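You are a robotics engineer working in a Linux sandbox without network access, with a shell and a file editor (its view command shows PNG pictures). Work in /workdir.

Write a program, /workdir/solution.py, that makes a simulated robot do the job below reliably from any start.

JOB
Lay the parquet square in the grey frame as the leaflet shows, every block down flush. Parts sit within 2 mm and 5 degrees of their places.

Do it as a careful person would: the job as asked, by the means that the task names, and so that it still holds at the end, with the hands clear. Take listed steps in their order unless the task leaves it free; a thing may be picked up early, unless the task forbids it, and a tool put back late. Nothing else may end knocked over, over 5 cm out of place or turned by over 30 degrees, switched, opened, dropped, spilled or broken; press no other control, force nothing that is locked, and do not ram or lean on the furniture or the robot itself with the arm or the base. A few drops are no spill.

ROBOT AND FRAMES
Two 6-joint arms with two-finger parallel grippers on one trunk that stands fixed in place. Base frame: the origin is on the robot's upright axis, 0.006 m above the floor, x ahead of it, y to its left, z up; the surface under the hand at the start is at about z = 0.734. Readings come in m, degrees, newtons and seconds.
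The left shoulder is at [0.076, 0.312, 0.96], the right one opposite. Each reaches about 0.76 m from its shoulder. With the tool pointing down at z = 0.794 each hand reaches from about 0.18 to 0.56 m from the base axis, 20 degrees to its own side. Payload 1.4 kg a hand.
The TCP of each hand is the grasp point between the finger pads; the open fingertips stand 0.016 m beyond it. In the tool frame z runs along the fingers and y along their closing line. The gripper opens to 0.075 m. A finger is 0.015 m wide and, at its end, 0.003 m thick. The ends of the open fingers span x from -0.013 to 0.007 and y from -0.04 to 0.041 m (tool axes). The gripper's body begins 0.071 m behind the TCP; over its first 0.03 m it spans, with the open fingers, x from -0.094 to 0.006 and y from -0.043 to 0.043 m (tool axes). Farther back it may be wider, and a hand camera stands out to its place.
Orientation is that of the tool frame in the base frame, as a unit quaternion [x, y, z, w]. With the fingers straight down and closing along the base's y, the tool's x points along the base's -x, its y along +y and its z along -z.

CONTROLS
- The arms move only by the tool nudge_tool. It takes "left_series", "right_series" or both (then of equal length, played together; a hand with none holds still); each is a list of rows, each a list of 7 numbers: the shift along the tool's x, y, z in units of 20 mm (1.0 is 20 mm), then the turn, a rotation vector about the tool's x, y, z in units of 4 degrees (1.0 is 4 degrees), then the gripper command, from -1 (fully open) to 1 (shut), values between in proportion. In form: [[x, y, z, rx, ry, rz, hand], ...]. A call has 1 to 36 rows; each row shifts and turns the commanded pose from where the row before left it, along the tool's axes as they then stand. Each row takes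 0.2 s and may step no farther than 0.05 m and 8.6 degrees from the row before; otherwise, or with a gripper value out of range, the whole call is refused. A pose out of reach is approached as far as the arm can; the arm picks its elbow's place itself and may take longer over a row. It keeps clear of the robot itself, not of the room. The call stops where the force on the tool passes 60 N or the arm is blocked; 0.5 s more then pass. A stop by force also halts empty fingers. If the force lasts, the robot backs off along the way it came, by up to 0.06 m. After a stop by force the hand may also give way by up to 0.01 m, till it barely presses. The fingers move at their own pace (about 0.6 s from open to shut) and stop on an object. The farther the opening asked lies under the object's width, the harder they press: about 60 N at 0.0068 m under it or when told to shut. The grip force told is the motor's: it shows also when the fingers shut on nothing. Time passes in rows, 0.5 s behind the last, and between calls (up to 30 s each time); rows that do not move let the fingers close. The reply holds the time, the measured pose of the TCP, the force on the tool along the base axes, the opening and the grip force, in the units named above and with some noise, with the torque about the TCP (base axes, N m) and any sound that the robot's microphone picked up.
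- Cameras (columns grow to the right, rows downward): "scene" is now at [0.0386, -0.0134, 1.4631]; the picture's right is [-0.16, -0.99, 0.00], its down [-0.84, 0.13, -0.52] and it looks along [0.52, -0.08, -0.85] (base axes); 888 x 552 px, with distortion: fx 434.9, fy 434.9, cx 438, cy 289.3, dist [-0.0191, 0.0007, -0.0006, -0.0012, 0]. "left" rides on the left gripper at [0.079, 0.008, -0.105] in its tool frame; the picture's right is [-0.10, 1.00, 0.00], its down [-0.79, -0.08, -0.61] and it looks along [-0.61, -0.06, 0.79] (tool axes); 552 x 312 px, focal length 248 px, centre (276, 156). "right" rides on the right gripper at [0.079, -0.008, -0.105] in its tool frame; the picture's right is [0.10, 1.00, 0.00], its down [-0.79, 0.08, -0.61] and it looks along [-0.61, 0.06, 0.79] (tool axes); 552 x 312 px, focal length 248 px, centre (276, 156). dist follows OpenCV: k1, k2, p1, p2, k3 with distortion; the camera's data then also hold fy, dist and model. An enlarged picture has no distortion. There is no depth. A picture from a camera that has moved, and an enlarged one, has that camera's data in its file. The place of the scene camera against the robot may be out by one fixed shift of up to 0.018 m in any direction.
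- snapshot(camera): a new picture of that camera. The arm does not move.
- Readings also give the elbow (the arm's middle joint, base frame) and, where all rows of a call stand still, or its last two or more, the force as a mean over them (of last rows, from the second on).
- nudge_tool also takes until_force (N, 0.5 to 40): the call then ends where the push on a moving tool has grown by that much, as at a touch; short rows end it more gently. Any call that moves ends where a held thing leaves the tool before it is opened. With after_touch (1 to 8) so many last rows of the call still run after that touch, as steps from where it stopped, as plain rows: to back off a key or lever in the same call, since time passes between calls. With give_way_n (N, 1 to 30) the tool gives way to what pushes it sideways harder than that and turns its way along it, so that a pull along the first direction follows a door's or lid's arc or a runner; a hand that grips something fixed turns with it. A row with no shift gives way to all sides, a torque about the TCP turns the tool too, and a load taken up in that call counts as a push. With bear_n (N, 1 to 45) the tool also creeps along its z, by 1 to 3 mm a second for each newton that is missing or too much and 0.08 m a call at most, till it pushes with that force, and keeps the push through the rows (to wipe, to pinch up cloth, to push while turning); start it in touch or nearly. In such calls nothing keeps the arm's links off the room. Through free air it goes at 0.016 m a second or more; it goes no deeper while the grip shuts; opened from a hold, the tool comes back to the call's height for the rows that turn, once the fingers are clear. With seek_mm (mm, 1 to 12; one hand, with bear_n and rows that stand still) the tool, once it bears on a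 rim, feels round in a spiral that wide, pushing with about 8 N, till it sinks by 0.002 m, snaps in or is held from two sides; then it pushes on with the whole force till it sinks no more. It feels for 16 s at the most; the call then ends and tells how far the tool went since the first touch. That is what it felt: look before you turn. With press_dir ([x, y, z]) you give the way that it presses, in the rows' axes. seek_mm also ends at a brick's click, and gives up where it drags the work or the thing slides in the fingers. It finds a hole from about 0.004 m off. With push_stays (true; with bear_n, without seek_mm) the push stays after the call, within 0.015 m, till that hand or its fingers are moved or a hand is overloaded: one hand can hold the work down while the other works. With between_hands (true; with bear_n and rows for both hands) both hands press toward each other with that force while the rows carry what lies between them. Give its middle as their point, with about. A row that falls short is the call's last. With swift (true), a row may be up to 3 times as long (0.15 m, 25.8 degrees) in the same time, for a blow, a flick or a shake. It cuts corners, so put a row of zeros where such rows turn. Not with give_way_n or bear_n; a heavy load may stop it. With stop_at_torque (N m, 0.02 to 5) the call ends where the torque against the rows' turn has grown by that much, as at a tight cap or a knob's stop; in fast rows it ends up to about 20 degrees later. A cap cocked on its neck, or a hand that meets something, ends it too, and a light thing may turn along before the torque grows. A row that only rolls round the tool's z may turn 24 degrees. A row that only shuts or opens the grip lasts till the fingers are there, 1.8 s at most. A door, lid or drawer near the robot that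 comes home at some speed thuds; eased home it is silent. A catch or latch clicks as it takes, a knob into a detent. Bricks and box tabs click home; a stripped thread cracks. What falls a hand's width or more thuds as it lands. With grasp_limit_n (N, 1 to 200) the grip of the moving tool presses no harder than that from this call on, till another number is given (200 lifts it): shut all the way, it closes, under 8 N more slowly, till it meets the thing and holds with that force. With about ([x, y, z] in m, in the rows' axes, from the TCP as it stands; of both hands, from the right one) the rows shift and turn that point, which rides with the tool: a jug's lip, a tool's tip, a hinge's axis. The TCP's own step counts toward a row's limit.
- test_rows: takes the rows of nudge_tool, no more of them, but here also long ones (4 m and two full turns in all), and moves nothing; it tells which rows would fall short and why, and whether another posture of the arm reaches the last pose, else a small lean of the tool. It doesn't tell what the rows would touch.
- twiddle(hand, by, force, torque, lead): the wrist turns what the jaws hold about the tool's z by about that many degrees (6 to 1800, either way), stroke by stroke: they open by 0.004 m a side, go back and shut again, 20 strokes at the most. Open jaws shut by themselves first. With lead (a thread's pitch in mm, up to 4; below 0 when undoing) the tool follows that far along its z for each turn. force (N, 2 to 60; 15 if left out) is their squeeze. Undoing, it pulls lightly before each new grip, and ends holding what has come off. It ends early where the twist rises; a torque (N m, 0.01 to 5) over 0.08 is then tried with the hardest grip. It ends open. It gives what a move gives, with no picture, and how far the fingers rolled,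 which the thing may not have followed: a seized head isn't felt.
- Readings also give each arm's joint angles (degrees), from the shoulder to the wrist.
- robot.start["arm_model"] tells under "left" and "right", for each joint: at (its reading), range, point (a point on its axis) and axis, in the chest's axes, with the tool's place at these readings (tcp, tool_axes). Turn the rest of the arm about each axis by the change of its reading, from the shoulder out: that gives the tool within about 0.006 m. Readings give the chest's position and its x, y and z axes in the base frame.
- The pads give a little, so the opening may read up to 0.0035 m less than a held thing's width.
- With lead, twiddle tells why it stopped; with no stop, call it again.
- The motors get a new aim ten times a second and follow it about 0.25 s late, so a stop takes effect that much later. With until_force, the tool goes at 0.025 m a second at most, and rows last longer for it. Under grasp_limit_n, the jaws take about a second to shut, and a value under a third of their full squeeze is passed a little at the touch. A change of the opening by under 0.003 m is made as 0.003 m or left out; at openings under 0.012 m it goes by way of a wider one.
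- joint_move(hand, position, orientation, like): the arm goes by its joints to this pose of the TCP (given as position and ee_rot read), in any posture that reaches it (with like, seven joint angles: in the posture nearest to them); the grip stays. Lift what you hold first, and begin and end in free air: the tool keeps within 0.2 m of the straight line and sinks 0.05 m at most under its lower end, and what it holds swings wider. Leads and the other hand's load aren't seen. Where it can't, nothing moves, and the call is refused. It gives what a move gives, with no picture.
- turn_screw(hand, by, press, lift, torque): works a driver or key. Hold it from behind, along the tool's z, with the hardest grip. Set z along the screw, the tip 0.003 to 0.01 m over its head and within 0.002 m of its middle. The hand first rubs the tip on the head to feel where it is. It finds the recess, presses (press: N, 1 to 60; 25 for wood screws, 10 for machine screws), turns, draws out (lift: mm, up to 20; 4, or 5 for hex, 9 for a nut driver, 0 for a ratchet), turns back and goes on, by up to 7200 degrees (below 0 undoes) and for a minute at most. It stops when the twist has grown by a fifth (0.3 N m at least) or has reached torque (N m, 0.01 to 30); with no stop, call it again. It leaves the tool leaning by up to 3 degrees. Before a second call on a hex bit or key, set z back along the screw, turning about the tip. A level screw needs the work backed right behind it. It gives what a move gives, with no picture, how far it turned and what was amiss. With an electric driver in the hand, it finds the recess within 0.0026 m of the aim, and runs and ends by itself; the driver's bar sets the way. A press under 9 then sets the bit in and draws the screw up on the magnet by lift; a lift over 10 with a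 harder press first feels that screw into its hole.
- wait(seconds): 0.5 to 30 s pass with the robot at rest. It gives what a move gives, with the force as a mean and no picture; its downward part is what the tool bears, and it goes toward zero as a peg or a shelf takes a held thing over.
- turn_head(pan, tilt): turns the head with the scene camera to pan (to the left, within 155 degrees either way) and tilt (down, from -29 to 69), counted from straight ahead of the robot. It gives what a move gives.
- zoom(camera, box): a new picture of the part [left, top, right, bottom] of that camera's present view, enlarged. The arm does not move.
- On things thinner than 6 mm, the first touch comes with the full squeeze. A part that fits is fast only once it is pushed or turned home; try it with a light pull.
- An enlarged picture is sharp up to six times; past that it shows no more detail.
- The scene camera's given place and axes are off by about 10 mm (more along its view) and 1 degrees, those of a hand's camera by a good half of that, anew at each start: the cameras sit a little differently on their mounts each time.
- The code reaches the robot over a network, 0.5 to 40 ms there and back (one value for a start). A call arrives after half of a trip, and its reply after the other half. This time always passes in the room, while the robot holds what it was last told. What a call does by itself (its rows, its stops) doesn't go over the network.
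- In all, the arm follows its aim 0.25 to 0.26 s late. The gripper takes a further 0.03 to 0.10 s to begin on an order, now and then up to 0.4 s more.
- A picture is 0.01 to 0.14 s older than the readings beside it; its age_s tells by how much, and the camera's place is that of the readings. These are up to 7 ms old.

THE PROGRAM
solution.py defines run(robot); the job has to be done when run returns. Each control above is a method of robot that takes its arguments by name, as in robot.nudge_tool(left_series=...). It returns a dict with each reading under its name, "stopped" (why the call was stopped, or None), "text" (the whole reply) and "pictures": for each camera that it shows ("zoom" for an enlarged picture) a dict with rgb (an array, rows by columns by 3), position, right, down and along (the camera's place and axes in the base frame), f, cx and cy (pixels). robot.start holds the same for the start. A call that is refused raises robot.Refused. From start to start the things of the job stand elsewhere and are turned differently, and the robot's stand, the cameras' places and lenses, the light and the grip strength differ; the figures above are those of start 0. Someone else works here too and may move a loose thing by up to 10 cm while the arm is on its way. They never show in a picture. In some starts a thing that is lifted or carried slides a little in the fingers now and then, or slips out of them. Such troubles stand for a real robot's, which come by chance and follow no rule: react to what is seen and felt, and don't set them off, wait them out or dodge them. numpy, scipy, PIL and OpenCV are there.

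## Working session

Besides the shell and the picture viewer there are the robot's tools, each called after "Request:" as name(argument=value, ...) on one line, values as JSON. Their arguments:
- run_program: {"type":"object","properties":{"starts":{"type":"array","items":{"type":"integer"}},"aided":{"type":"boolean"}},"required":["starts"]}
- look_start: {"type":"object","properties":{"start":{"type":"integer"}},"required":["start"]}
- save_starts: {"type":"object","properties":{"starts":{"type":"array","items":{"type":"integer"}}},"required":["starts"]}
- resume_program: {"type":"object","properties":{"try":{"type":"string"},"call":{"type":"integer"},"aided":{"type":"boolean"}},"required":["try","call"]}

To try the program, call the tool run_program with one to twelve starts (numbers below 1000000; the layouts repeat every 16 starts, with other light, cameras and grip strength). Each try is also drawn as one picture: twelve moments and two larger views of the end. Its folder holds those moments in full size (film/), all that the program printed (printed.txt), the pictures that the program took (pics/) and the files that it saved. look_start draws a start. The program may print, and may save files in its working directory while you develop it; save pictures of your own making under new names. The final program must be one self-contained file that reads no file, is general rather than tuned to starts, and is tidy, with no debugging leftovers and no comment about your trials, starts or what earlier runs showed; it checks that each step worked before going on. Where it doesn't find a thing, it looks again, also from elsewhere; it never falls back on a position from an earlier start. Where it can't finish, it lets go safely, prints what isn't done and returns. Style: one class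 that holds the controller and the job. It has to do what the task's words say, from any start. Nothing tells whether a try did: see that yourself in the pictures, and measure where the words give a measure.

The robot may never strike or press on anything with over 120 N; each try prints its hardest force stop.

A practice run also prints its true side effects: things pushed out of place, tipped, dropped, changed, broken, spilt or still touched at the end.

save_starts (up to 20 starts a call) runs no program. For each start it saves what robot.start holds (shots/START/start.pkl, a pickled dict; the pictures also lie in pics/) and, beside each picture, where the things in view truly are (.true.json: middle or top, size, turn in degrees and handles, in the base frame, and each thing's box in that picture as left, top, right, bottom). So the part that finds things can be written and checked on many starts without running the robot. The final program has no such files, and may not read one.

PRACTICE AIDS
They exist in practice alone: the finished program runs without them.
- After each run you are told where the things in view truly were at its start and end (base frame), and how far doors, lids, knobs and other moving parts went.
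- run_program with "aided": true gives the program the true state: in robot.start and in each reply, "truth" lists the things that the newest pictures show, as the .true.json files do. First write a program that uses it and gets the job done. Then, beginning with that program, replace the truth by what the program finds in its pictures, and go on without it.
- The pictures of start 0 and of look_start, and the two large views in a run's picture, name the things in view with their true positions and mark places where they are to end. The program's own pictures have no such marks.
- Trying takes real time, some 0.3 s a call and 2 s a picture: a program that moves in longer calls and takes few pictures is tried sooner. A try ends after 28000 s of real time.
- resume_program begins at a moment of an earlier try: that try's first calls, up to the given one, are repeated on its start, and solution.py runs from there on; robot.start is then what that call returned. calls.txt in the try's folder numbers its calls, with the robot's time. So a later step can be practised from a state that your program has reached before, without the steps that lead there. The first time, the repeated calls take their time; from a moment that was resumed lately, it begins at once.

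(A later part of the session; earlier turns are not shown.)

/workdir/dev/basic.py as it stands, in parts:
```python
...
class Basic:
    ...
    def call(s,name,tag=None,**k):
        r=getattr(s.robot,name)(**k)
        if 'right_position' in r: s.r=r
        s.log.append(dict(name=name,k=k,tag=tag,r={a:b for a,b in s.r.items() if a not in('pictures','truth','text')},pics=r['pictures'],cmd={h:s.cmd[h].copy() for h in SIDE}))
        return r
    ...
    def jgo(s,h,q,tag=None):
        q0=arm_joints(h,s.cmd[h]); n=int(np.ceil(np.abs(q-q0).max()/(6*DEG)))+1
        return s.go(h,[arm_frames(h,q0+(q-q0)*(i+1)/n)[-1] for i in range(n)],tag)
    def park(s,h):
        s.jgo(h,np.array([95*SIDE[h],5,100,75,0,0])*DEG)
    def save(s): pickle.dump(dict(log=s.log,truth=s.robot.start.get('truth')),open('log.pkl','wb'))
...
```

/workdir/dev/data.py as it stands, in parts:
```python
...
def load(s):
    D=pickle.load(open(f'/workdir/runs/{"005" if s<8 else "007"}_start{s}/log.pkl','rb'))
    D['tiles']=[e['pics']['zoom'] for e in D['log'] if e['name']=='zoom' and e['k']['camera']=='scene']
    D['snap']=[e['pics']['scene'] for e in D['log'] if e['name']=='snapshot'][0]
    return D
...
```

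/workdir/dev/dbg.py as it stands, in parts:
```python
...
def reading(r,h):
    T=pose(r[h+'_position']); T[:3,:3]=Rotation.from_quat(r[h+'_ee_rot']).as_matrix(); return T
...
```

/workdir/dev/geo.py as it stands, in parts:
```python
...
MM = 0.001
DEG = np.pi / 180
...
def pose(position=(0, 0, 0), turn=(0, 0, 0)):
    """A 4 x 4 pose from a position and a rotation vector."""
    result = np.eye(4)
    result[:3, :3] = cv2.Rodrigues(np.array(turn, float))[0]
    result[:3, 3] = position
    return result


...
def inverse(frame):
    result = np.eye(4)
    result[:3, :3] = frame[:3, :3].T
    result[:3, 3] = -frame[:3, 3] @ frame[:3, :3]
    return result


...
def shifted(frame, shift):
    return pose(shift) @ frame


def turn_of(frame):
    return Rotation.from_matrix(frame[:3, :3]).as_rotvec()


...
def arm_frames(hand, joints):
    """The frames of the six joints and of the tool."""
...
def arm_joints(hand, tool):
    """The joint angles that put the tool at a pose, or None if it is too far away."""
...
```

Request:
run_program(starts=[14], aided=true)

```text
start 14: the program ran to its end; ended at 525 s after 380 calls; force stops 0; side effects: none; picture: runs/010_start14/film.png
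truly, at the start (base frame, m): oak border middle [0.488, -0.199, 0.758], turned 9.0 degrees; oak border middle [0.409, -0.3, 0.758], turned 4.0 degrees; oak border middle [0.451, -0.373, 0.758], turned 14.0 degrees; oak border middle [0.602, -0.41, 0.758], turned 7.0 degrees; walnut strip middle [0.424, 0.241, 0.758], turned 13.0 degrees; walnut strip middle [0.237, 0.261, 0.758], turned 176.0 degrees; walnut strip middle [0.453, 0.175, 0.758], turned -16.0 degrees; walnut strip middle [0.395, 0.362, 0.758], turned 147.0 degrees; maple block middle [0.217, 0.08, 0.758], turned -19.0 degrees; maple block middle [0.324, 0.505, 0.758], turned 122.0 degrees; maple block middle [0.295, 0.133, 0.758], turned -76.0 degrees; maple block middle [0.257, 0.34, 0.758], turned -179.0 degrees; cherry square middle [0.256, -0.057, 0.758], turned -56.0 degrees
truly, at the end (base frame, m): oak border middle [0.393, -0.208, 0.758], turned 11.0 degrees; oak border middle [0.34, -0.047, 0.77], turned -78.0 degrees; oak border middle [0.452, -0.372, 0.758], turned 13.0 degrees; oak border middle [0.602, -0.41, 0.758], turned 7.0 degrees; walnut strip middle [0.498, -0.004, 0.77], turned -77.0 degrees; walnut strip middle [0.237, 0.261, 0.758], turned 176.0 degrees; walnut strip middle [0.457, -0.094, 0.77], turned 13.0 degrees; walnut strip middle [0.411, 0.044, 0.78], turned -166.0 degrees; maple block middle [0.387, -0.014, 0.77], turned -84.0 degrees; maple block middle [0.443, 0.017, 0.77], turned 8.0 degrees; maple block middle [0.477, -0.039, 0.77], turned -78.0 degrees; maple block middle [0.423, -0.072, 0.77], turned 12.0 degrees; cherry square middle [0.432, -0.025, 0.77], turned -168.0 degrees; blue tray middle [0.254, 0.67, 0.761], turned -82.0 degrees
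no plan oak
no plan oak
no plan walnut
```

```bash
cd /workdir && awk '$1>=40 && $1<=135' runs/010_start14/trace.txt | grep -v -e ' park ' -e travel | cut -c1-170; tail -3 runs/010_start14/trace.txt
```

```text
  40   look right sup 0.99 n191 [-0.08  2.87  0.27  0.28  0.3   0.24]
  40 best_plan [oak<88.6 -408.7 7.2 y175.4 t0.0> oak<-52.2 -341.7 7.1 y-177.5 t0.0> oak<-78.2 -261.9 7.0 y172.6 t0.0> oak<19.3 -178.8 7.0 y177.1 t0.0>] [{arm=left grasp={
  40 -> best_plan None
  40 best_plan [oak<88.6 -408.7 7.2 y175.4 t0.0> oak<-52.2 -341.7 7.1 y-177.5 t0.0> oak<-78.2 -261.9 7.0 y172.6 t0.0> oak<19.3 -178.8 7.0 y177.1 t0.0>] [{arm=right grasp=
  40 -> best_plan [{arm=right block=oak<-52.2 -341.7 7.1 y-177.5 t0.0> grasp={along=-6.939e-18 heading=3.142 pitch=0 depth=0.009 cost=3.009e-32} gap=0.0517 cost=0.001429}
  40 pick {arm=right block=oak<-52.2 -341.7 7.1 y-177.5 t0.0> grasp={along=-6.939e-18 heading=3.142 pitch=0 depth=0.009 cost=3.009e-32} gap=0.0517 cost=0.001429}
  41     drive 13 miss [-2.6 -0.6 -2.1  0.   0.2 -0.4] F [-1. -0.  1.] gap 75.0
  42   look right sup 1.00 n115 [-1.76 -1.22  0.42  0.46 -0.24 -0.  ]
  42   refresh oak True 1.00 n36 moved [-0.2 -0.   0.1 -0.   0.  -0. ] 
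  43   drive 6 miss [ 1.8  2.7  1.1 -0.1  0.1  0.3] F [-1. -0.  0.] gap 52.0
  44   drive 6 miss [-1.2 -1.3  0.1  0.3  0.   0.3] F [-1.  1.  1.] gap 52.0
  45   drive 2 miss [-1.5  1.5  0.5 -0.1  0.6  0. ] F [-2. -0. -0.] gap 52.0
  46   drive 2 miss [ 0.7 -2.1 -1.5  0.1 -0.5 -0.2] F [ 2. -1. -1.] gap 52.0
  47   drive 2 miss [ 1.7  1.6  1.3 -0.2 -0.1  0. ] F [-2. -0.  0.] gap 52.0
  48   drive 2 miss [-0.9 -0.7 -1.   0.2 -0.1 -0.1] F [ 2. -0. -0.] gap 52.0
  49   drive 2 miss [-0.3 -0.5  0.1  0.1  0.   0.4] F [-0. -0.  0.] gap 37.0
  50   STOPPED stopped in row 9 (right hand): the held thing left the tool; the commanded pose is now the measured one
  50   TEXT stopped in row 9 (right hand): the held thing left the tool; the commanded pose is now the measured one
  50   drive 9 miss [ 1.6  1.1  0.6  0.  -0.2  0.3] F [ 0. -0. -0.] gap 0.0
  50 lay {arm=right grasp={along=-6.939e-18 heading=3.142 pitch=0 depth=0.009 cost=3.009e-32} side=2 short=0 cost=0.0001874}
  51     drive 17 miss [-0.3  1.3 -1.2  0.2  0.2  0. ] F [ 0. -0.  1.] gap 0.0
  52   look right sup 0.64 n76 [ 0.04 -0.54  0.09 -0.06 -0.07 -0.14]
  53   refresh oak False 0.19 n15 moved [0. 0. 0. 0. 0. 0.] slot[ 0.1 -0.4 29.9 -0.2 -0.1 -0.1]
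  54   drive 3 miss [ 1.  -2.9 -1.4 -0.2  0.  -0.2] F [1. 0. 0.] gap 0.0
  55   drive 2 miss [-4.1  1.2 -1.4 -0.4  0.7  0.1] F [1. 0. 0.] gap 0.0
  56   drive 3 miss [ 5.2 -0.6  2.4  0.6 -1.1  0.1] F [-2. -0. -1.] gap 0.0
  57   drive 3 miss [-4.4  0.1 -0.2 -0.4  0.6 -0. ] F [-1.  0.  1.] gap 0.0
  58   look right sup 0.62 n70 [ 0.53 -0.24 -0.24 -0.07 -0.1   0.  ]
  59   refresh oak False 0.20 n16 moved [0. 0. 0. 0. 0. 0.] slot[ 3.9 -0.2 22.6  0.3 -0.6 -0. ]
  60   drive 3 miss [ 5.5  1.6  0.4  0.5 -1.   0.1] F [1. 1. 1.] gap 0.0
  61   drive 3 miss [-5.2 -0.8 -0.7 -0.7  1.  -0.4] F [ 3.  2. -0.] gap 0.0
  62   drive 3 miss [ 4.   1.   3.2  0.7 -0.7  0.2] F [-1. -2.  0.] gap 0.0
  63   drive 3 miss [-5.5 -1.4 -3.3 -0.7  1.1  0.2] F [-0.  1.  1.] gap 0.0
  64   look right sup 0.61 n65 [ 0.02  0.19 -0.05  0.06  0.01 -0.06]
  65   refresh oak False 0.16 n13 moved [0. 0. 0. 0. 0. 0.] slot[ 5.8  0.6 17.7  0.4 -1.2  0.2]
  66   drive 10 miss [ 2.7 -0.  -0.9  0.3 -0.3 -0.3] F [-0.  0.  0.] gap 0.0
  67   look right sup 0.54 n50 [-0.01 -0.01  0.   -0.01 -0.    0.02]
  68   refresh oak False 0.28 n19 moved [0. 0. 0. 0. 0. 0.] slot[-2.7  0.9  0.1 -0.3  0.3 -0.3]
  69   drive 2 miss [ 2.9 -0.1 -1.3  0.6 -0.3 -0.3] F [2. 0. 4.] gap 45.9
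  70   drive 9 miss [ 3.2 -0.3  1.2  0.3 -0.3 -0.2] F [-3. -2.  0.] gap 45.9
  71   drive 2 miss [ 0.8  0.5  0.7  0.1 -0.1  0. ] F [ 0.  0. -1.] gap 74.8
  72   look right sup 0.67 n83 [-0.14 -0.32 -0.77  0.08  0.09  0.15]
  73   refresh oak False 0.43 n30 moved [0. 0. 0. 0. 0. 0.] slot[0.  0.4 0.  0.  0.  0. ]
  73 best_plan [oak<88.6 -408.7 7.2 y175.4 t0.0> oak<-78.2 -261.9 7.0 y172.6 t0.0> oak<19.3 -178.8 7.0 y177.1 t0.0>] [{arm=left grasp={along=-6.939e-18 heading=0 pitch=0 
  73 -> best_plan None
  73 best_plan [oak<88.6 -408.7 7.2 y175.4 t0.0> oak<-78.2 -261.9 7.0 y172.6 t0.0> oak<19.3 -178.8 7.0 y177.1 t0.0>] [{arm=right grasp={along=-6.939e-18 heading=0 pitch=0
  73 -> best_plan [{arm=right block=oak<-78.2 -261.9 7.0 y172.6 t0.0> grasp={along=-0.018 heading=3.142 pitch=-0.2094 depth=0.009 cost=0.3625} gap=0.0517 cost=0.001429} {
  73 pick {arm=right block=oak<-78.2 -261.9 7.0 y172.6 t0.0> grasp={along=-0.018 heading=3.142 pitch=-0.2094 depth=0.009 cost=0.3625} gap=0.0517 cost=0.001429}
  74     drive 13 miss [-0.1 -0.1 -1.   0.1 -0.3 -0. ] F [0. 0. 0.] gap 74.8
  75   look right sup 0.67 n76 [ 1.39  0.91  0.3   0.06 -0.32 -0.05]
  75   refresh oak True 1.00 n34 moved [-0.   0.1  0.2 -0.   0.   0.1] 
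  76   drive 6 miss [-1.1 -0.6  0.   0.1  0.   0.1] F [0. 0. 0.] gap 51.9
  77   drive 5 miss [ 0.5  2.6  0.5  0.   0.1 -0. ] F [ 0. -0.  1.] gap 51.9
  78   drive 2 miss [ 1.3 -1.5  0.2  0.  -0.1  0.1] F [ 3.  0. -1.] gap 51.9
  79   drive 2 miss [-0.3  1.3 -1.2  0.2 -0.1 -0.5] F [ 3.  1. -2.] gap 51.9
  80   drive 2 miss [ 0.2 -1.   1.7 -0.1  0.1  0.6] F [-2.  1. -0.] gap 51.9
  81   drive 2 miss [-0.8  2.4 -2.6  0.1 -0.1 -0.4] F [ 2. -1.  0.] gap 51.9
  82   drive 2 miss [-0.3  0.  -0.2  0.   0.   0.1] F [-1.  0.  0.] gap 37.0
  83   drive 10 miss [ 2.4 -3.  -2.7  0.  -0.2  0.1] F [ 0. -0. -2.] gap 37.0
  83 lay {arm=right grasp={along=-0.018 heading=3.142 pitch=-0.2094 depth=0.009 cost=0.3625} side=1 short=0 cost=0.5631}
  84     drive 30 miss [-6.8 -1.7 -1.6 -1.2  1.1 -0.1] F [ 0.  1. -1.] gap 37.0
  85   look right sup 0.59 n39 [-0.1  -0.63 -0.32 -0.14  0.01  0.02]
  86   refresh oak True 0.95 n82 moved [-1.2  0.4  1.  -0.4  0.3  0.4] slot[-2.3  8.1 29.6  1.   1.4  0.3]
  87   drive 4 miss [ 3.4 -0.3  0.7  0.1 -0.6  0.1] F [-1.  0. -1.] gap 37.0
  88   drive 2 miss [-2.1 -0.2  0.3 -0.2  0.4 -0.1] F [ 0.  0. -2.] gap 37.0
  89   drive 2 miss [ 3.2  0.6  0.3 -0.1 -0.7  0. ] F [0. 0. 0.] gap 37.0
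  90   drive 2 miss [-1.9 -0.9 -0.1 -0.1  0.6 -0.6] F [ 2.  0. -3.] gap 37.0
  91   look right sup 0.60 n36 [-0. -0. -0. -0.  0.  0.]
  92   refresh oak True 0.92 n90 moved [ 0.6  0.2 -2.2  0.2  0.1  0. ] slot[ 0.   2.5 20.7  0.8  0.1 -0.5]
  93   drive 2 miss [ 0.7 -1.3  0.4 -0.  -0.6  0.6] F [ 2.  0. -2.] gap 37.0
  94   drive 2 miss [-0.8  2.8 -0.   0.4  0.3  0.1] F [-1. -0. -0.] gap 37.0
  95   drive 2 miss [ 1.6 -1.5 -0.4 -0.  -0.3  0.2] F [ 1.  1. -2.] gap 37.0
  96   drive 2 miss [-3.2  1.2  0.5 -0.   0.7 -0.4] F [-1.  0. -1.] gap 37.0
  97   look right sup 0.61 n38 [-1.55 -0.95 -0.47 -0.12  0.12  0.04]
  98   refresh oak True 1.00 n82 moved [ 0.1 -0.5  4.4 -0.1 -0.3  0.1] slot[ 1.2  4.4 25.4  0.7 -0.3 -0.4]
  99   drive 14 miss [ 1.1 -1.2  1.9  0.1 -0.2  0.3] F [ 0. -1.  5.] gap 37.0
 100   look right sup 0.60 n36 [ 0.04  0.03  0.03  0.01 -0.01 -0.  ]
 101   refresh oak True 1.00 n55 moved [ 0.8  0.1 -0.6 -0.5  0.3 -0.2] slot[-0.6 -0.3  2.4 -0.7  0.2  0.1]
 102   drive 2 miss [ 0.5 -0.4  2.1  0.1 -0.2  0.3] F [-1. -1. -1.] gap 46.0
 103   drive 10 miss [ 3.3  2.3  4.9  1.1 -0.9  0.2] F [ 1.  0. -1.] gap 46.0
 104   drive 2 miss [-0.5  0.2  0.8  0.1  0.   0.3] F [-1.  0. -0.] gap 75.0
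 105   look right sup 0.87 n84 [-0.44  0.83 -0.13  0.05 -0.04  0.01]
 106   refresh oak True 1.00 n100 moved [-0.2 -0.1  0.4 -0.1 -0.1 -0. ] slot[-0.2  0.3  0.4 -0.1 -0.1 -0. ]
 106 best_plan [walnut<45.3 265.0 7.2 y1.9 t0.0> walnut<-134.0 322.6 7.1 y164.3 t0.0> walnut<59.8 194.8 7.2 y152.1 t0.0> walnut<40.8 389.7 7.1 y135.7 t0.0>] [{arm=left gr
 106 -> best_plan [{arm=left block=walnut<45.3 265.0 7.2 y1.9 t0.0> grasp={along=0 heading=0 pitch=0.4014 depth=0.009 cost=0.5878} gap=0.0327 cost=0.001429} {arm=left gra
 106 pick {arm=left block=walnut<45.3 265.0 7.2 y1.9 t0.0> grasp={along=0 heading=0 pitch=0.4014 depth=0.009 cost=0.5878} gap=0.0327 cost=0.001429}
 108         drive 38 miss [-0.3  0.1  1.9 -0.2  0.2  0.2] F [ 0.  0. -0.] gap 75.0
 109     drive 35 miss [ 5.4  0.   2.1 -0.7 -0.1  0.7] F [-1.  1.  1.] gap 75.0
 110   look left sup 0.94 n107 [ 1.01  0.86  1.76 -0.61  0.17 -0.25]
 110   refresh walnut True 0.96 n23 moved [-0.4 -0.5 -0.1  0.   0.   0.3] 
 111   drive 8 miss [ 0.7 -0.9 -0.1 -0.2 -0.1 -0.4] F [ 1. -1.  1.] gap 33.1
 112   drive 5 miss [-1.8  0.1 -0.7 -0.  -0.2 -0. ] F [0. 1. 1.] gap 33.1
 113   drive 2 miss [ 1.1  0.7  0.5  0.1 -0.  -0.3] F [-1. -1. -0.] gap 33.1
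 114   drive 2 miss [ 1.6 -0.1  1.5 -0.  -0.4  0.7] F [ 2. -0.  1.] gap 33.1
 115   drive 2 miss [-2.5  0.4 -1.4  0.1  0.6 -0.5] F [ 1. -2.  0.] gap 33.1
 116   drive 2 miss [ 1.7  1.1  0.7 -0.1 -0.3  0.6] F [-0.  0. -0.] gap 33.1
 117   drive 2 miss [ 3.7 -0.5  1.9 -0.1 -0.5 -0. ] F [-1. -0. -0.] gap 17.4
 118   drive 9 miss [-0.5 -1.3 -1.8  0.  -0.  -0.7] F [ 0.  1. -2.] gap 17.4
 118 lay {arm=left grasp={along=0 heading=0 pitch=0.4014 depth=0.009 cost=0.5878} side=3 short=0 cost=0.903}
 119     drive 20 miss [ 1.3  1.5  1.8 -0.2  0.1  0.4] F [ 2. -0. -0.] gap 17.4
 120   look left sup 0.95 n91 [0.12 2.98 1.07 0.39 0.06 0.16]
 121   refresh walnut True 0.99 n129 moved [-4.2  0.2 -1.1  0.5  0.7  0.1] slot[-8.4  2.8 32.8  0.4  0.9  0.7]
 122   drive 5 miss [-0.3 -0.1  0.4  0.5  0.1  0.1] F [-2.  2. -0.] gap 17.4
 123   drive 2 miss [ 0.1 -1.  -1.9  0.1 -0.3 -0.5] F [ 1. -1. -0.] gap 17.4
 124   drive 2 miss [-1.8  1.5 -2.8 -0.1  0.7  0.1] F [ 3. -2. -0.] gap 17.4
 125   drive 2 miss [ 1.9  0.8  3.1 -0.1 -0.1  0.1] F [-1.  1. -1.] gap 17.4
 126   look left sup 0.93 n92 [ 0.92  1.32 -1.07  0.25  0.07  0.13]
 127   refresh walnut True 1.00 n130 moved [ 0.8 -0.1  0.3  0.1 -0.1 -0. ] slot[-0.8  3.5 25.4  0.2 -0.   0.2]
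 128   drive 3 miss [ 1.1 -1.9  1.4 -0.4 -0.   0.3] F [2. 0. 0.] gap 17.4
 129   drive 2 miss [-2.9  1.8 -5.4  0.7  0.  -0.4] F [ 3. -1. -0.] gap 17.4
 130   drive 3 miss [ 1.7 -2.6  5.2 -0.6 -0.1  0.2] F [-3.  2.  0.] gap 17.4
 131   drive 3 miss [ 1.1  2.  -3.2  0.5 -0.2 -0.3] F [ 2. -1. -1.] gap 17.4
 132   look left sup 0.95 n95 [ 0.19 -0.52  0.08 -0.12 -0.02 -0.05]
 133   refresh walnut True 0.99 n124 moved [-0.6 -0.  -0.2 -0.  -0.1 -0.1] slot[-1.9  1.9 17.6  0.2  0.2 -0.4]
 134   drive 5 miss [-0.5 -1.1  4.2 -0.4  0.1  0.3] F [ 0.  0. -0.] gap 17.4
 135   look left sup 0.95 n98 [ 0.14 -0.63  0.45 -0.12 -0.08 -0.09]
 380 real 357 s, robot 338 s
 380 left slack [0.45 0.9  0.55 0.55 0.65 0.55] offsets [-1.1   0.17  0.72  0.81 -1.61  0.43] backlash [-0.17 -0.07 -0.01 -0.04 -0.05 -0.03] base [-2.25  8.45  2.51  0.17 -0.84 -0.53]
 380 right slack [0.45 0.9  0.55 0.55 0.65 0.55] offsets [-0.21  0.71 -0.33 -1.24 -1.3   0.69] backlash [-0.14 -0.03 -0.02  0.   -0.05 -0.02] base [-18.3    3.34   3.23   0.04  -0.69  -1.09]
```

View /workdir/runs/010_start14/film.png

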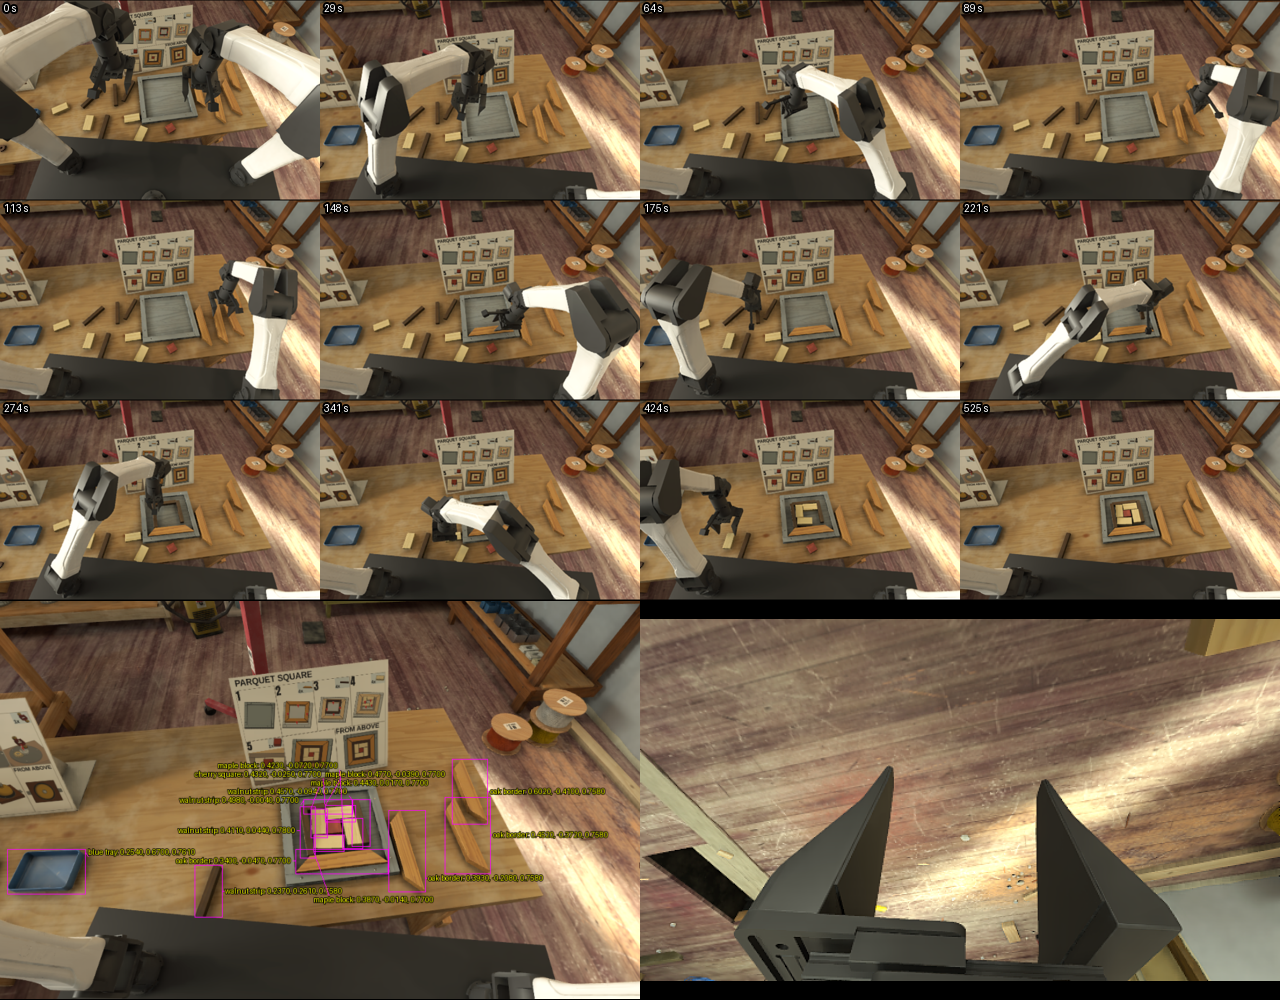

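```bash
cd /workdir && cat > tmp/m.py <<'E'
import sys; sys.path.insert(0,'dev')
from dbg import *
D=pickle.load(open(sys.argv[1]+'/log.pkl','rb'))
# rebuild commanded poses
cmd={h:reading(D['start'],h) for h in SIDE}; M={m['n']:m for m in D['moves']}; rec={h:[] for h in SIDE}
for n,(name,k,r) in enumerate(D['log'],1):
    if name!='nudge_tool': continue
    h='left' if 'left_series' in k else 'right'
    for row in k[h+'_series']: cmd[h]=cmd[h]@pose(np.array(row[:3])*.02,np.array(row[3:6])*4*DEG)
    if r['stopped']: cmd[h]=reading(r,h); continue
    if n in M:
        lag=(arm_joints(h,cmd[h])-arm_joints(h,reading(r,h)))/DEG; m=M[n]
        if m['free']: rec[h].append((n,lag,m['w1'],m['w0'],len(m['path']),m['held']))
        if len(sys.argv)>2 and int(sys.argv[2])<=n<=int(sys.argv[3]): print(n,len(m['path']),'want',(m['path'][-1]-m['q0'])/DEG,'got',(m['q1']-m['q0'])/DEG,'lag',lag)
for h in SIDE:
  for big in (0,1):
    R=[x for x in rec[h] if (x[4]>4)==big]; L=np.array([x[1] for x in R]); W=np.array([x[2] for x in R])
    p,q=[np.array([L[W[:,j]==s,j].mean() for j in range(6)]) for s in (1,-1)]
    print(h,big,len(R),'d',(p-q)/2,'mean',(p+q)/2,'res',(L-(p+q)/2-W*(p-q)/2).std(0))
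E
python3 tmp/m.py runs/010_start14 51 66
```

```text
51 17 want [ 30.91   7.98 -17.83   9.97  -0.25  33.49] got [ 30.97   8.25 -18.04  10.    -0.55  33.51] lag [ 0.34  0.63  0.76 -0.59 -0.25  0.51]
54 3 want [-0.01  0.36  0.93 -1.35  0.21 -0.11] got [-0.32  0.55  0.91 -1.4   0.4  -0.25] lag [-0.12  0.43  0.78 -0.54  0.66 -0.43]
55 2 want [ 0.31 -0.19  0.02  0.06 -0.19  0.14] got [ 0.7  -0.05  0.23  0.51 -0.04  0.4 ] lag [ 0.23 -1.49  0.54  0.13 -0.6   0.4 ]
56 3 want [-0.39 -0.14 -0.21 -0.45 -0.15 -0.26] got [-0.73 -0.52 -0.26 -1.27 -0.31 -0.68] lag [-0.15 -1.11 -0.5  -0.16 -0.47 -0.27]
57 3 want [0.35 0.38 0.05 0.82 0.16 0.42] got [0.6  0.12 0.7  1.14 0.27 0.68] lag [0.32 0.91 0.01 0.59 0.5  0.57]
60 3 want [-0.24  0.35 -0.39 -0.61 -0.21 -0.24] got [-0.33  0.62 -1.17 -1.18 -0.29 -0.42] lag [-0.3   0.64 -0.31  0.1  -0.58 -0.34]
61 3 want [ 0.1  -0.27  0.78  0.57  0.08  0.17] got [ 0.31 -0.25  1.12  1.38  0.36  0.75] lag [ 0.2  -1.13  0.36  0.36  0.33  0.19]
62 3 want [-0.22 -0.02 -0.33 -0.82 -0.28 -0.57] got [-0.4  -0.2  -0.87 -1.02 -0.65 -0.94] lag [-0.33 -0.93 -0.23 -0.42 -0.54 -0.51]
63 3 want [0.18 0.18 0.54 0.21 0.37 0.37] got [0.39 0.4  1.13 0.66 0.63 0.36] lag [0.17 0.64 0.32 0.11 0.4  0.59]
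66 10 want [-0.2   1.3   1.23 -3.79 -0.2  -0.03] got [-0.42  1.58  0.84 -4.07 -0.42  0.05] lag [-0.31  0.39  0.65 -0.59 -0.6  -0.56]
left 0 54 d [0.28 0.96 0.41 0.39 0.44 0.36] mean [-0.25  0.11  0.53 -0.04 -0.42 -0.17] res [0.22 0.4  0.36 0.29 0.37 0.28]
left 1 39 d [0.33 0.99 0.44 0.57 0.46 0.27] mean [-0.09 -0.14  0.37  0.17 -0.55 -0.09] res [0.31 0.6  0.5  0.34 0.43 0.33]
right 0 60 d [0.25 0.86 0.39 0.32 0.5  0.38] mean [-0.1  -0.24 -0.27  0.23 -0.2  -0.15] res [0.12 0.25 0.36 0.32 0.31 0.16]
right 1 36 d [0.16 0.79 0.56 0.55 0.48 0.34] mean [-0.06 -0.15 -0.25  0.28 -0.07 -0.1 ] res [0.16 0.31 0.34 0.36 0.24 0.23]
```

```bash
cd /workdir && cp solution.py tmp/sol_a.py && cat > solution.py <<'E'
import sys; sys.path.insert(0,'/workdir/dev')
from basic import *
def run(robot):
    b=Basic(robot); h='right'
    b.park('left')
    T=pose((0.42,-0.15,0.86),(0,np.pi,0))
    q=arm_joints(h,T); b.jgo(h,q)
    def J(qs,tag):
        rows=[]
        for x in qs:
            P=arm_frames(h,x)[-1]; d=inverse(b.cmd[h])@P; b.cmd[h]=P; rows.append([*map(float,d[:3,3]/0.02),*map(float,turn_of(d)/(4*DEG)),-1])
        b.call('nudge_tool',tag,right_series=rows)
    for j in range(5):
        e=np.eye(6)[j]*DEG
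        J([q+a*np.array([.6,1.5,-1,1,1,1])*1.3*DEG for a in (1,-.87,.75,-.62,.5,-.37,.25,-.12,0)],'dith')
        for k in range(1,21): J([q+e*(.1*k+(.5 if j==1 else 0))],f's{j}')
    b.save()
E
cat > tmp/j.py <<'E'
import sys; sys.path.insert(0,'dev')
from dbg import *
L=pickle.load(open(sys.argv[1]+'/log.pkl','rb'))['log']; h='right'
q0=arm_joints(h,pose((0.42,-0.15,0.86),(0,np.pi,0)))
for j in range(5):
    Q=np.array([(arm_joints(h,reading(e['r'],h))-q0)/DEG for e in L if e['tag']==f's{j}'])
    print(j,Q[:,j],'others',np.ptp(Q,axis=0))
print(np.array([(arm_joints(h,reading(e['r'],h))-q0)/DEG for e in L if e['tag']=='dith']))
E
```

```text
(no output)
```

Request:
run_program(starts=[3], aided=true)

```text
start 3: the program ran to its end; ended at 90 s after 107 calls; force stops 0; side effects: none; picture: runs/011_start3/film.png
truly, at the start (base frame, m): oak border middle [0.367, -0.355, 0.758], turned 169.0 degrees; oak border middle [0.407, -0.446, 0.758], turned -3.0 degrees; oak border middle [0.421, -0.512, 0.758], turned -8.0 degrees; oak border middle [0.312, -0.564, 0.758], turned -9.0 degrees; walnut strip middle [0.48, 0.103, 0.758], turned 156.0 degrees; walnut strip middle [0.644, 0.218, 0.758], turned 136.0 degrees; walnut strip middle [0.495, 0.176, 0.758], turned -2.0 degrees; walnut strip middle [0.416, 0.277, 0.758], turned 0.0 degrees; maple block middle [0.314, 0.008, 0.758], turned -164.0 degrees; maple block middle [0.334, 0.088, 0.758], turned -15.0 degrees; maple block middle [0.338, 0.364, 0.758], turned 4.0 degrees; maple block middle [0.344, 0.217, 0.758], turned -14.0 degrees; cherry square middle [0.604, 0.01, 0.758], turned 115.0 degrees; blue tray middle [0.491, 0.539, 0.761], turned -101.0 degrees; stripped gear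 middle [0.371, 0.624, 0.752], turned -67.0 degrees
truly, at the end (base frame, m): oak border middle [0.367, -0.355, 0.758], turned 169.0 degrees; oak border middle [0.312, -0.564, 0.758], turned -9.0 degrees; walnut strip middle [0.48, 0.103, 0.758], turned 156.0 degrees; walnut strip middle [0.644, 0.218, 0.758], turned 136.0 degrees; walnut strip middle [0.495, 0.176, 0.758], turned -2.0 degrees; walnut strip middle [0.416, 0.277, 0.758], turned 0.0 degrees; maple block middle [0.314, 0.008, 0.758], turned -164.0 degrees; maple block middle [0.334, 0.088, 0.758], turned -15.0 degrees; maple block middle [0.338, 0.364, 0.758], turned 4.0 degrees; maple block middle [0.344, 0.217, 0.758], turned -14.0 degrees; cherry square middle [0.604, 0.01, 0.758], turned 115.0 degrees; leaflet middle [0.775, -0.139, 0.881], turned -93.0 degrees; stripped gear middle [0.371, 0.624, 0.752], turned -67.0 degrees
```

```bash
cd /workdir && python3 tmp/j.py runs/011_start3
```

```text
0 [0.08 0.14 0.11 0.16 0.18 0.46 0.46 0.55 0.59 0.74 0.85 0.95 0.99 1.11 1.11 1.32 1.43 1.55 1.55 1.67] others [1.59 0.22 0.28 0.22 0.22 0.27]
1 [-0.14 -0.24 -0.11 -0.09 -0.08  0.25  0.32  0.43  0.35  0.35  0.35  0.72  0.77  0.68  0.68  0.68  0.76  1.35  1.35  1.37] others [0.13 1.61 0.43 0.41 0.18 0.09]
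2 [1.31 1.03 1.1  1.07 1.07 1.25 1.26 1.33 1.77 1.98 1.93 2.04 2.04 2.05 2.23 2.28 2.58 2.69 2.71 2.59] others [0.22 0.2  1.68 0.45 0.11 0.13]
3 [-1.01 -0.48 -0.62 -0.51 -0.63 -0.63 -0.65 -0.65 -0.65 -0.25 -0.23 -0.23 -0.24  0.28  0.14  0.16  0.13  0.29  0.29  0.85] others [0.21 0.25 0.45 1.86 0.12 0.11]
4 [-0.16 -0.16 -0.05 -0.16 -0.16 -0.16 -0.16  0.2   0.2   0.2   0.46  0.5   0.46  0.5   0.97  0.97  0.97  0.97  0.97  1.37] others [0.21 0.21 0.23 0.22 1.53 0.19]
[[-0.13  0.16  0.05  0.04  0.03  0.21]
 [ 0.05 -0.22  0.77 -0.36  0.18 -0.07]
 [-0.14 -0.36  1.3  -0.58 -0.01 -0.26]
 [-0.24 -0.55  1.79 -1.03 -0.08 -0.24]
 [-0.02 -0.64  1.81 -0.95 -0.08 -0.14]]
```

```bash
cd /workdir && cat > tmp/j4.py <<'E'
import sys; sys.path.insert(0,'dev')
from dbg import *
L=pickle.load(open('runs/011_start3/log.pkl','rb'))['log']; h='right'
for mode in ('exact','r2','rotfirst'):
    C=L[0]['cmd'][h]; o=[]
    for e in L[1:]:
        for row in e['k']['right_series']:
            row=np.round(row,2) if mode=='r2' else np.array(row)
            C=C@pose(turn=row[3:6]*4*DEG)@pose(row[:3]*.02) if mode=='rotfirst' else C@pose(row[:3]*.02,row[3:6]*4*DEG)
        if e['tag']=='dith': R=reading(e['r'],h); o.append(np.r_[(R-C)[:3,3]/MM,turn_of(R@inverse(C))/DEG])
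    print(mode); print(np.array(o))
for t in ('s2','s3'):
  for e in L:
    if e['tag']==t: print(np.delete(e['r']['right_joint angles'],2),(reading(e['r'],h)-e['cmd'][h])[:3,3]/MM)
E
python3 tmp/j4.py
```

```text
exact
[[-0.3  -1.   -1.2  -0.11  0.23 -0.34]
 [-2.   -1.   -1.6  -0.23  0.11  0.11]
 [-3.3  -2.4  -2.7  -0.11  0.34  0.11]
 [-3.5  -3.   -3.5  -0.    0.23  0.  ]
 [-4.3  -1.6  -2.9  -0.    0.23  0.11]]
r2
[[-0.28 -0.6  -1.47 -0.16  0.22 -0.34]
 [-3.09  0.09 -2.05 -0.29  0.14  0.11]
 [-3.55 -2.44 -4.32 -0.09  0.65  0.12]
 [-5.54 -2.68 -4.37  0.11  0.82  0.02]
 [-6.2  -0.05 -2.48  0.2   1.1   0.14]]
rotfirst
[[ 1.59  1.77 -1.05 -0.11  0.23 -0.34]
 [ 2.26  4.48 -1.81 -0.23  0.11  0.11]
 [ 2.85  5.29 -2.93 -0.11  0.34  0.11]
 [ 4.32  7.11 -3.74 -0.    0.23  0.  ]
 [ 5.1  11.08 -3.15 -0.    0.23  0.11]]
[20.3 39.  80.4 61.  90.  20.2] [-2.9  -2.01 -2.35]
[20.3 39.  80.4 61.3 90.  20.2] [-3.3  -1.53 -1.89]
[20.3 39.  80.4 61.2 90.  20.2] [-2.4  -1.74 -1.44]
[20.3 39.  80.4 61.2 90.  20.2] [-1.8  -1.66 -1.09]
[20.3 39.  80.4 61.2 90.  20.2] [-1.3  -1.47 -0.74]
[20.2 39.  80.6 61.2 90.  20.2] [-1.4  -1.69 -0.89]
[20.2 39.  80.6 61.2 90.  20.2] [-0.9  -1.6  -0.55]
[20.2 39.  80.6 61.2 90.  20.2] [-0.6  -1.61 -0.4 ]
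[20.2 38.9 81.1 61.1 90.  20.2] [-2.49 -2.03 -1.75]
[20.2 38.9 81.2 61.1 90.  20.2] [-2.39 -1.94 -1.81]
[20.2 39.  81.2 61.2 90.  20.2] [-2.19 -1.85 -1.36]
[20.2 39.  81.2 61.2 90.  20.1] [-1.38 -2.07 -1.02]
[20.3 39.  81.2 61.1 90.  20.2] [-1.08 -1.38 -0.68]
[20.2 38.9 81.3 61.1 90.  20.2] [-0.87 -1.49 -0.54]
[20.3 39.  81.4 61.2 90.  20.2] [-1.76 -1.   -1.  ]
[20.2 38.9 81.6 61.1 90.  20.2] [-1.36 -1.71 -1.06]
[20.3 38.9 81.9 61.1 90.  20.2] [-2.75 -0.93 -1.52]
[20.2 38.9 81.9 61.1 90.  20.2] [-2.04 -1.94 -1.28]
[20.3 38.9 81.9 61.1 90.  20.2] [-1.83 -1.25 -0.75]
[20.2 39.  81.9 61.1 90.  20.2] [-1.12 -1.66 -0.61]
[20.1 38.8 80.8 60.7 89.9 20.1] [-3.11 -2.85 -3.47]
[20.1 38.8 80.7 61.  89.9 20.2] [-3.31 -3.11 -3.05]
[20.2 38.8 80.7 61.  89.9 20.2] [-2.92 -2.36 -3.22]
[20.3 38.9 80.7 61.  89.9 20.2] [-2.93 -1.72 -3.39]
[20.2 38.8 80.8 60.9 89.9 20.2] [-2.14 -2.17 -3.37]
[20.2 38.8 80.8 60.9 89.9 20.2] [-1.74 -2.02 -3.45]
[20.2 38.8 80.8 60.9 89.9 20.2] [-1.55 -1.68 -3.52]
[20.2 38.8 80.8 60.9 89.9 20.2] [-1.16 -1.53 -3.6 ]
[20.2 38.8 80.8 60.9 89.9 20.2] [-0.67 -1.69 -3.68]
[20.2 38.8 80.7 61.3 89.9 20.2] [-1.47 -2.04 -3.46]
[20.2 38.8 80.8 61.3 89.9 20.2] [-0.98 -1.9  -3.54]
[20.2 38.8 80.8 61.3 89.9 20.2] [-0.59 -1.75 -3.62]
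[20.2 38.8 80.8 61.3 89.9 20.2] [-0.4  -1.21 -3.7 ]
[20.1 38.8 80.7 61.7 89.9 20.1] [-1.31 -1.86 -3.48]
[20.2 38.8 80.8 61.6 89.9 20.2] [-1.02 -1.32 -3.56]
[20.2 38.8 80.8 61.5 89.9 20.1] [-0.43 -1.47 -3.55]
[20.2 38.8 80.8 61.6 89.9 20.2] [-0.13 -1.32 -3.73]
[20.2 38.8 80.8 61.7 89.9 20.1] [-0.24 -1.28 -3.71]
[20.2 38.8 80.8 61.7 89.9 20.1] [ 0.15 -1.13 -3.8 ]
[20.3 38.9 80.7 62.4 90.1 20.2] [-2.16 -1.49 -3.59]
```

```bash
cd /workdir && cat > solution.py <<'E'
import sys; sys.path.insert(0,'/workdir/dev')
from basic import *
def run(robot):
    b=Basic(robot); h='right'
    T=pose((0.42,-0.15,0.86),(0,np.pi,0))
    q=arm_joints(h,T); b.jgo(h,q)
    def P(Ps,tag):
        rows=[]
        for X in Ps:
            d=inverse(b.cmd[h])@X; b.cmd[h]=X; rows.append([*map(float,d[:3,3]/0.02),*map(float,turn_of(d)/(4*DEG)),-1])
        b.call('nudge_tool',tag,right_series=rows)
    def J(qs,tag): P([arm_frames(h,x)[-1] for x in qs],tag)
    A=(1,-.87,.75,-.62,.5,-.37,.25,-.12,0)
    for k in range(12): J([q+a*np.array([.6,1.5,-1,1,1,1])*1.3*DEG for a in A],'jdith')
    for k in range(6): b.call('wait','wait',seconds=2)
    for k in range(10): b.call('nudge_tool','zero',right_series=[[0,0,0,0,0,0,-1]])
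    for k in range(10): P([shifted(T,(0,0,.0002*(k%2==0)))],'tiny')
    for k in range(12): P([shifted(T,np.array([.008,.008,.008])*a) for a in A],'tdith')
    for k in range(12): P([shifted(T,x) for x in [(0,.006,.01),(.006,.006,.02),(.003,.003,.02),(0,0,.015),(0,0,.01),(0,0,.005),(0,0,0)]],'appr')
    for k in range(8): P([shifted(T,np.array(x)*[4,4,6]) for x in [(0,.006,.005),(0,.006,.01),(0,.006,.015),(.006,.006,.02),(.003,.003,.02),(0,0,.015),(0,0,.01),(0,0,.005),(0,0,.002),(0,0,.001),(0,0,0)]],'big')
    b.save()
E
cat > tmp/j5.py <<'E'
import sys; sys.path.insert(0,'dev')
from dbg import *
L=pickle.load(open(sys.argv[1]+'/log.pkl','rb'))['log']; h='right'
np.set_printoptions(precision=1,floatmode='fixed',sign=' ')
for t in dict.fromkeys(e['tag'] for e in L if e['tag']):
    o=np.array([np.r_[(reading(e['r'],h)-e['cmd'][h])[:3,3]/MM,turn_of(reading(e['r'],h)@inverse(e['cmd'][h]))/DEG] for e in L if e['tag']==t])
    print(t,'rot sd',o[:,3:].std(0)); print(o[:,:3].T)
E
```

```text
(no output)
```

Request:
run_program(starts=[3], aided=true)

```text
start 3: the program ran to its end; ended at 117 s after 71 calls; force stops 0; side effects: none; picture: runs/012_start3/film.png
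truly, at the start (base frame, m): oak border middle [0.367, -0.355, 0.758], turned 169.0 degrees; oak border middle [0.407, -0.446, 0.758], turned -3.0 degrees; oak border middle [0.421, -0.512, 0.758], turned -8.0 degrees; oak border middle [0.312, -0.564, 0.758], turned -9.0 degrees; walnut strip middle [0.48, 0.103, 0.758], turned 156.0 degrees; walnut strip middle [0.644, 0.218, 0.758], turned 136.0 degrees; walnut strip middle [0.495, 0.176, 0.758], turned -2.0 degrees; walnut strip middle [0.416, 0.277, 0.758], turned 0.0 degrees; maple block middle [0.314, 0.008, 0.758], turned -164.0 degrees; maple block middle [0.334, 0.088, 0.758], turned -15.0 degrees; maple block middle [0.338, 0.364, 0.758], turned 4.0 degrees; maple block middle [0.344, 0.217, 0.758], turned -14.0 degrees; cherry square middle [0.604, 0.01, 0.758], turned 115.0 degrees; blue tray middle [0.491, 0.539, 0.761], turned -101.0 degrees; stripped gear middle [0.371, 0.624, 0.752], turned -67.0 degrees
truly, at the end (base frame, m): oak border middle [0.367, -0.355, 0.758], turned 169.0 degrees; oak border middle [0.407, -0.446, 0.758], turned -3.0 degrees; oak border middle [0.421, -0.512, 0.758], turned -8.0 degrees; oak border middle [0.312, -0.564, 0.758], turned -9.0 degrees; walnut strip middle [0.48, 0.103, 0.758], turned 156.0 degrees; walnut strip middle [0.644, 0.218, 0.758], turned 136.0 degrees; walnut strip middle [0.495, 0.176, 0.758], turned -2.0 degrees; walnut strip middle [0.416, 0.277, 0.758], turned 0.0 degrees; maple block middle [0.314, 0.008, 0.758], turned -164.0 degrees; maple block middle [0.334, 0.088, 0.758], turned -15.0 degrees; maple block middle [0.338, 0.364, 0.758], turned 4.0 degrees; maple block middle [0.344, 0.217, 0.758], turned -14.0 degrees; cherry square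 middle [0.604, 0.01, 0.758], turned 115.0 degrees; blue tray middle [0.491, 0.539, 0.761], turned -101.0 degrees; stripped gear middle [0.371, 0.624, 0.752], turned -67.0 degrees; leaflet middle [0.775, -0.139, 0.881], turned -93.0 degrees
```

```bash
cd /workdir && python3 tmp/j5.py runs/012_start3
```

```text
jdith rot sd [ 0.1  0.1  0.1]
[[-0.3 -1.4 -2.2 -1.1 -1.3 -0.8 -1.0 -1.0 -1.8 -1.2 -1.9 -1.3]
 [-0.4 -1.0 -1.2 -1.0 -1.4 -1.5 -1.4 -1.0 -1.8 -1.0 -1.9 -3.0]
 [-1.4 -2.0 -2.6 -3.1 -2.9 -3.2 -3.4 -3.5 -3.9 -4.1 -4.7 -4.3]]
wait rot sd [ 0.0  0.0  0.0]
[[-1.3 -1.3 -1.3 -1.3 -1.3 -1.3]
 [-2.4 -2.4 -2.4 -2.4 -2.4 -2.4]
 [-4.2 -4.2 -4.2 -4.2 -4.2 -4.2]]
zero rot sd [ 0.0  0.0  0.0]
[[-1.3 -1.3 -1.3 -1.3 -1.3 -1.3 -1.3 -1.3 -1.3 -1.3]
 [-2.4 -2.4 -2.4 -2.4 -2.4 -2.4 -2.4 -2.4 -2.4 -2.4]
 [-4.2 -4.2 -4.2 -4.2 -4.2 -4.2 -4.2 -4.2 -4.2 -4.2]]
tiny rot sd [ 0.0  0.0  0.0]
[[-1.3 -1.3 -1.3 -1.3 -1.5 -1.5 -1.5 -1.5 -1.5 -1.5]
 [-2.4 -2.4 -2.4 -2.4 -2.2 -2.2 -2.2 -2.2 -2.2 -2.2]
 [-4.4 -4.2 -4.4 -4.2 -4.3 -4.2 -4.4 -4.2 -4.4 -4.2]]
tdith rot sd [ 0.0  0.1  0.1]
[[-1.1 -1.5 -2.5 -2.4 -2.6 -1.7 -1.9 -2.2 -2.5 -2.0 -2.3 -1.9]
 [-2.5 -2.3 -2.5 -2.3 -2.4 -1.9 -2.7 -2.4 -2.7 -2.4 -2.7 -2.3]
 [-3.9 -4.0 -4.5 -5.0 -4.4 -4.0 -3.9 -4.0 -5.1 -4.7 -4.9 -3.6]]
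appr rot sd [ 0.0  0.0  0.0]
[[-1.2 -1.1 -1.2 -0.4 -1.2 -1.3 -0.9 -1.7 -0.3 -0.7 -1.5 -1.7]
 [-1.4 -1.2 -0.9 -0.6 -0.8 -0.6 -0.7 -0.7 -0.2 -0.5 -0.4 -0.8]
 [-0.9 -1.1 -0.7  0.2 -1.2 -1.2 -0.9 -1.5  0.1  0.2 -0.7 -1.1]]
big rot sd [ 0.1  0.1  0.2]
[[  10.9   10.0   10.0    9.1    8.3    7.7    6.6    5.3]
 [  23.0   23.8   24.3   26.2   28.4   29.2   31.5   33.8]
 [ 104.8  106.1  106.2  106.5  106.4  106.4  106.6  106.7]]
```

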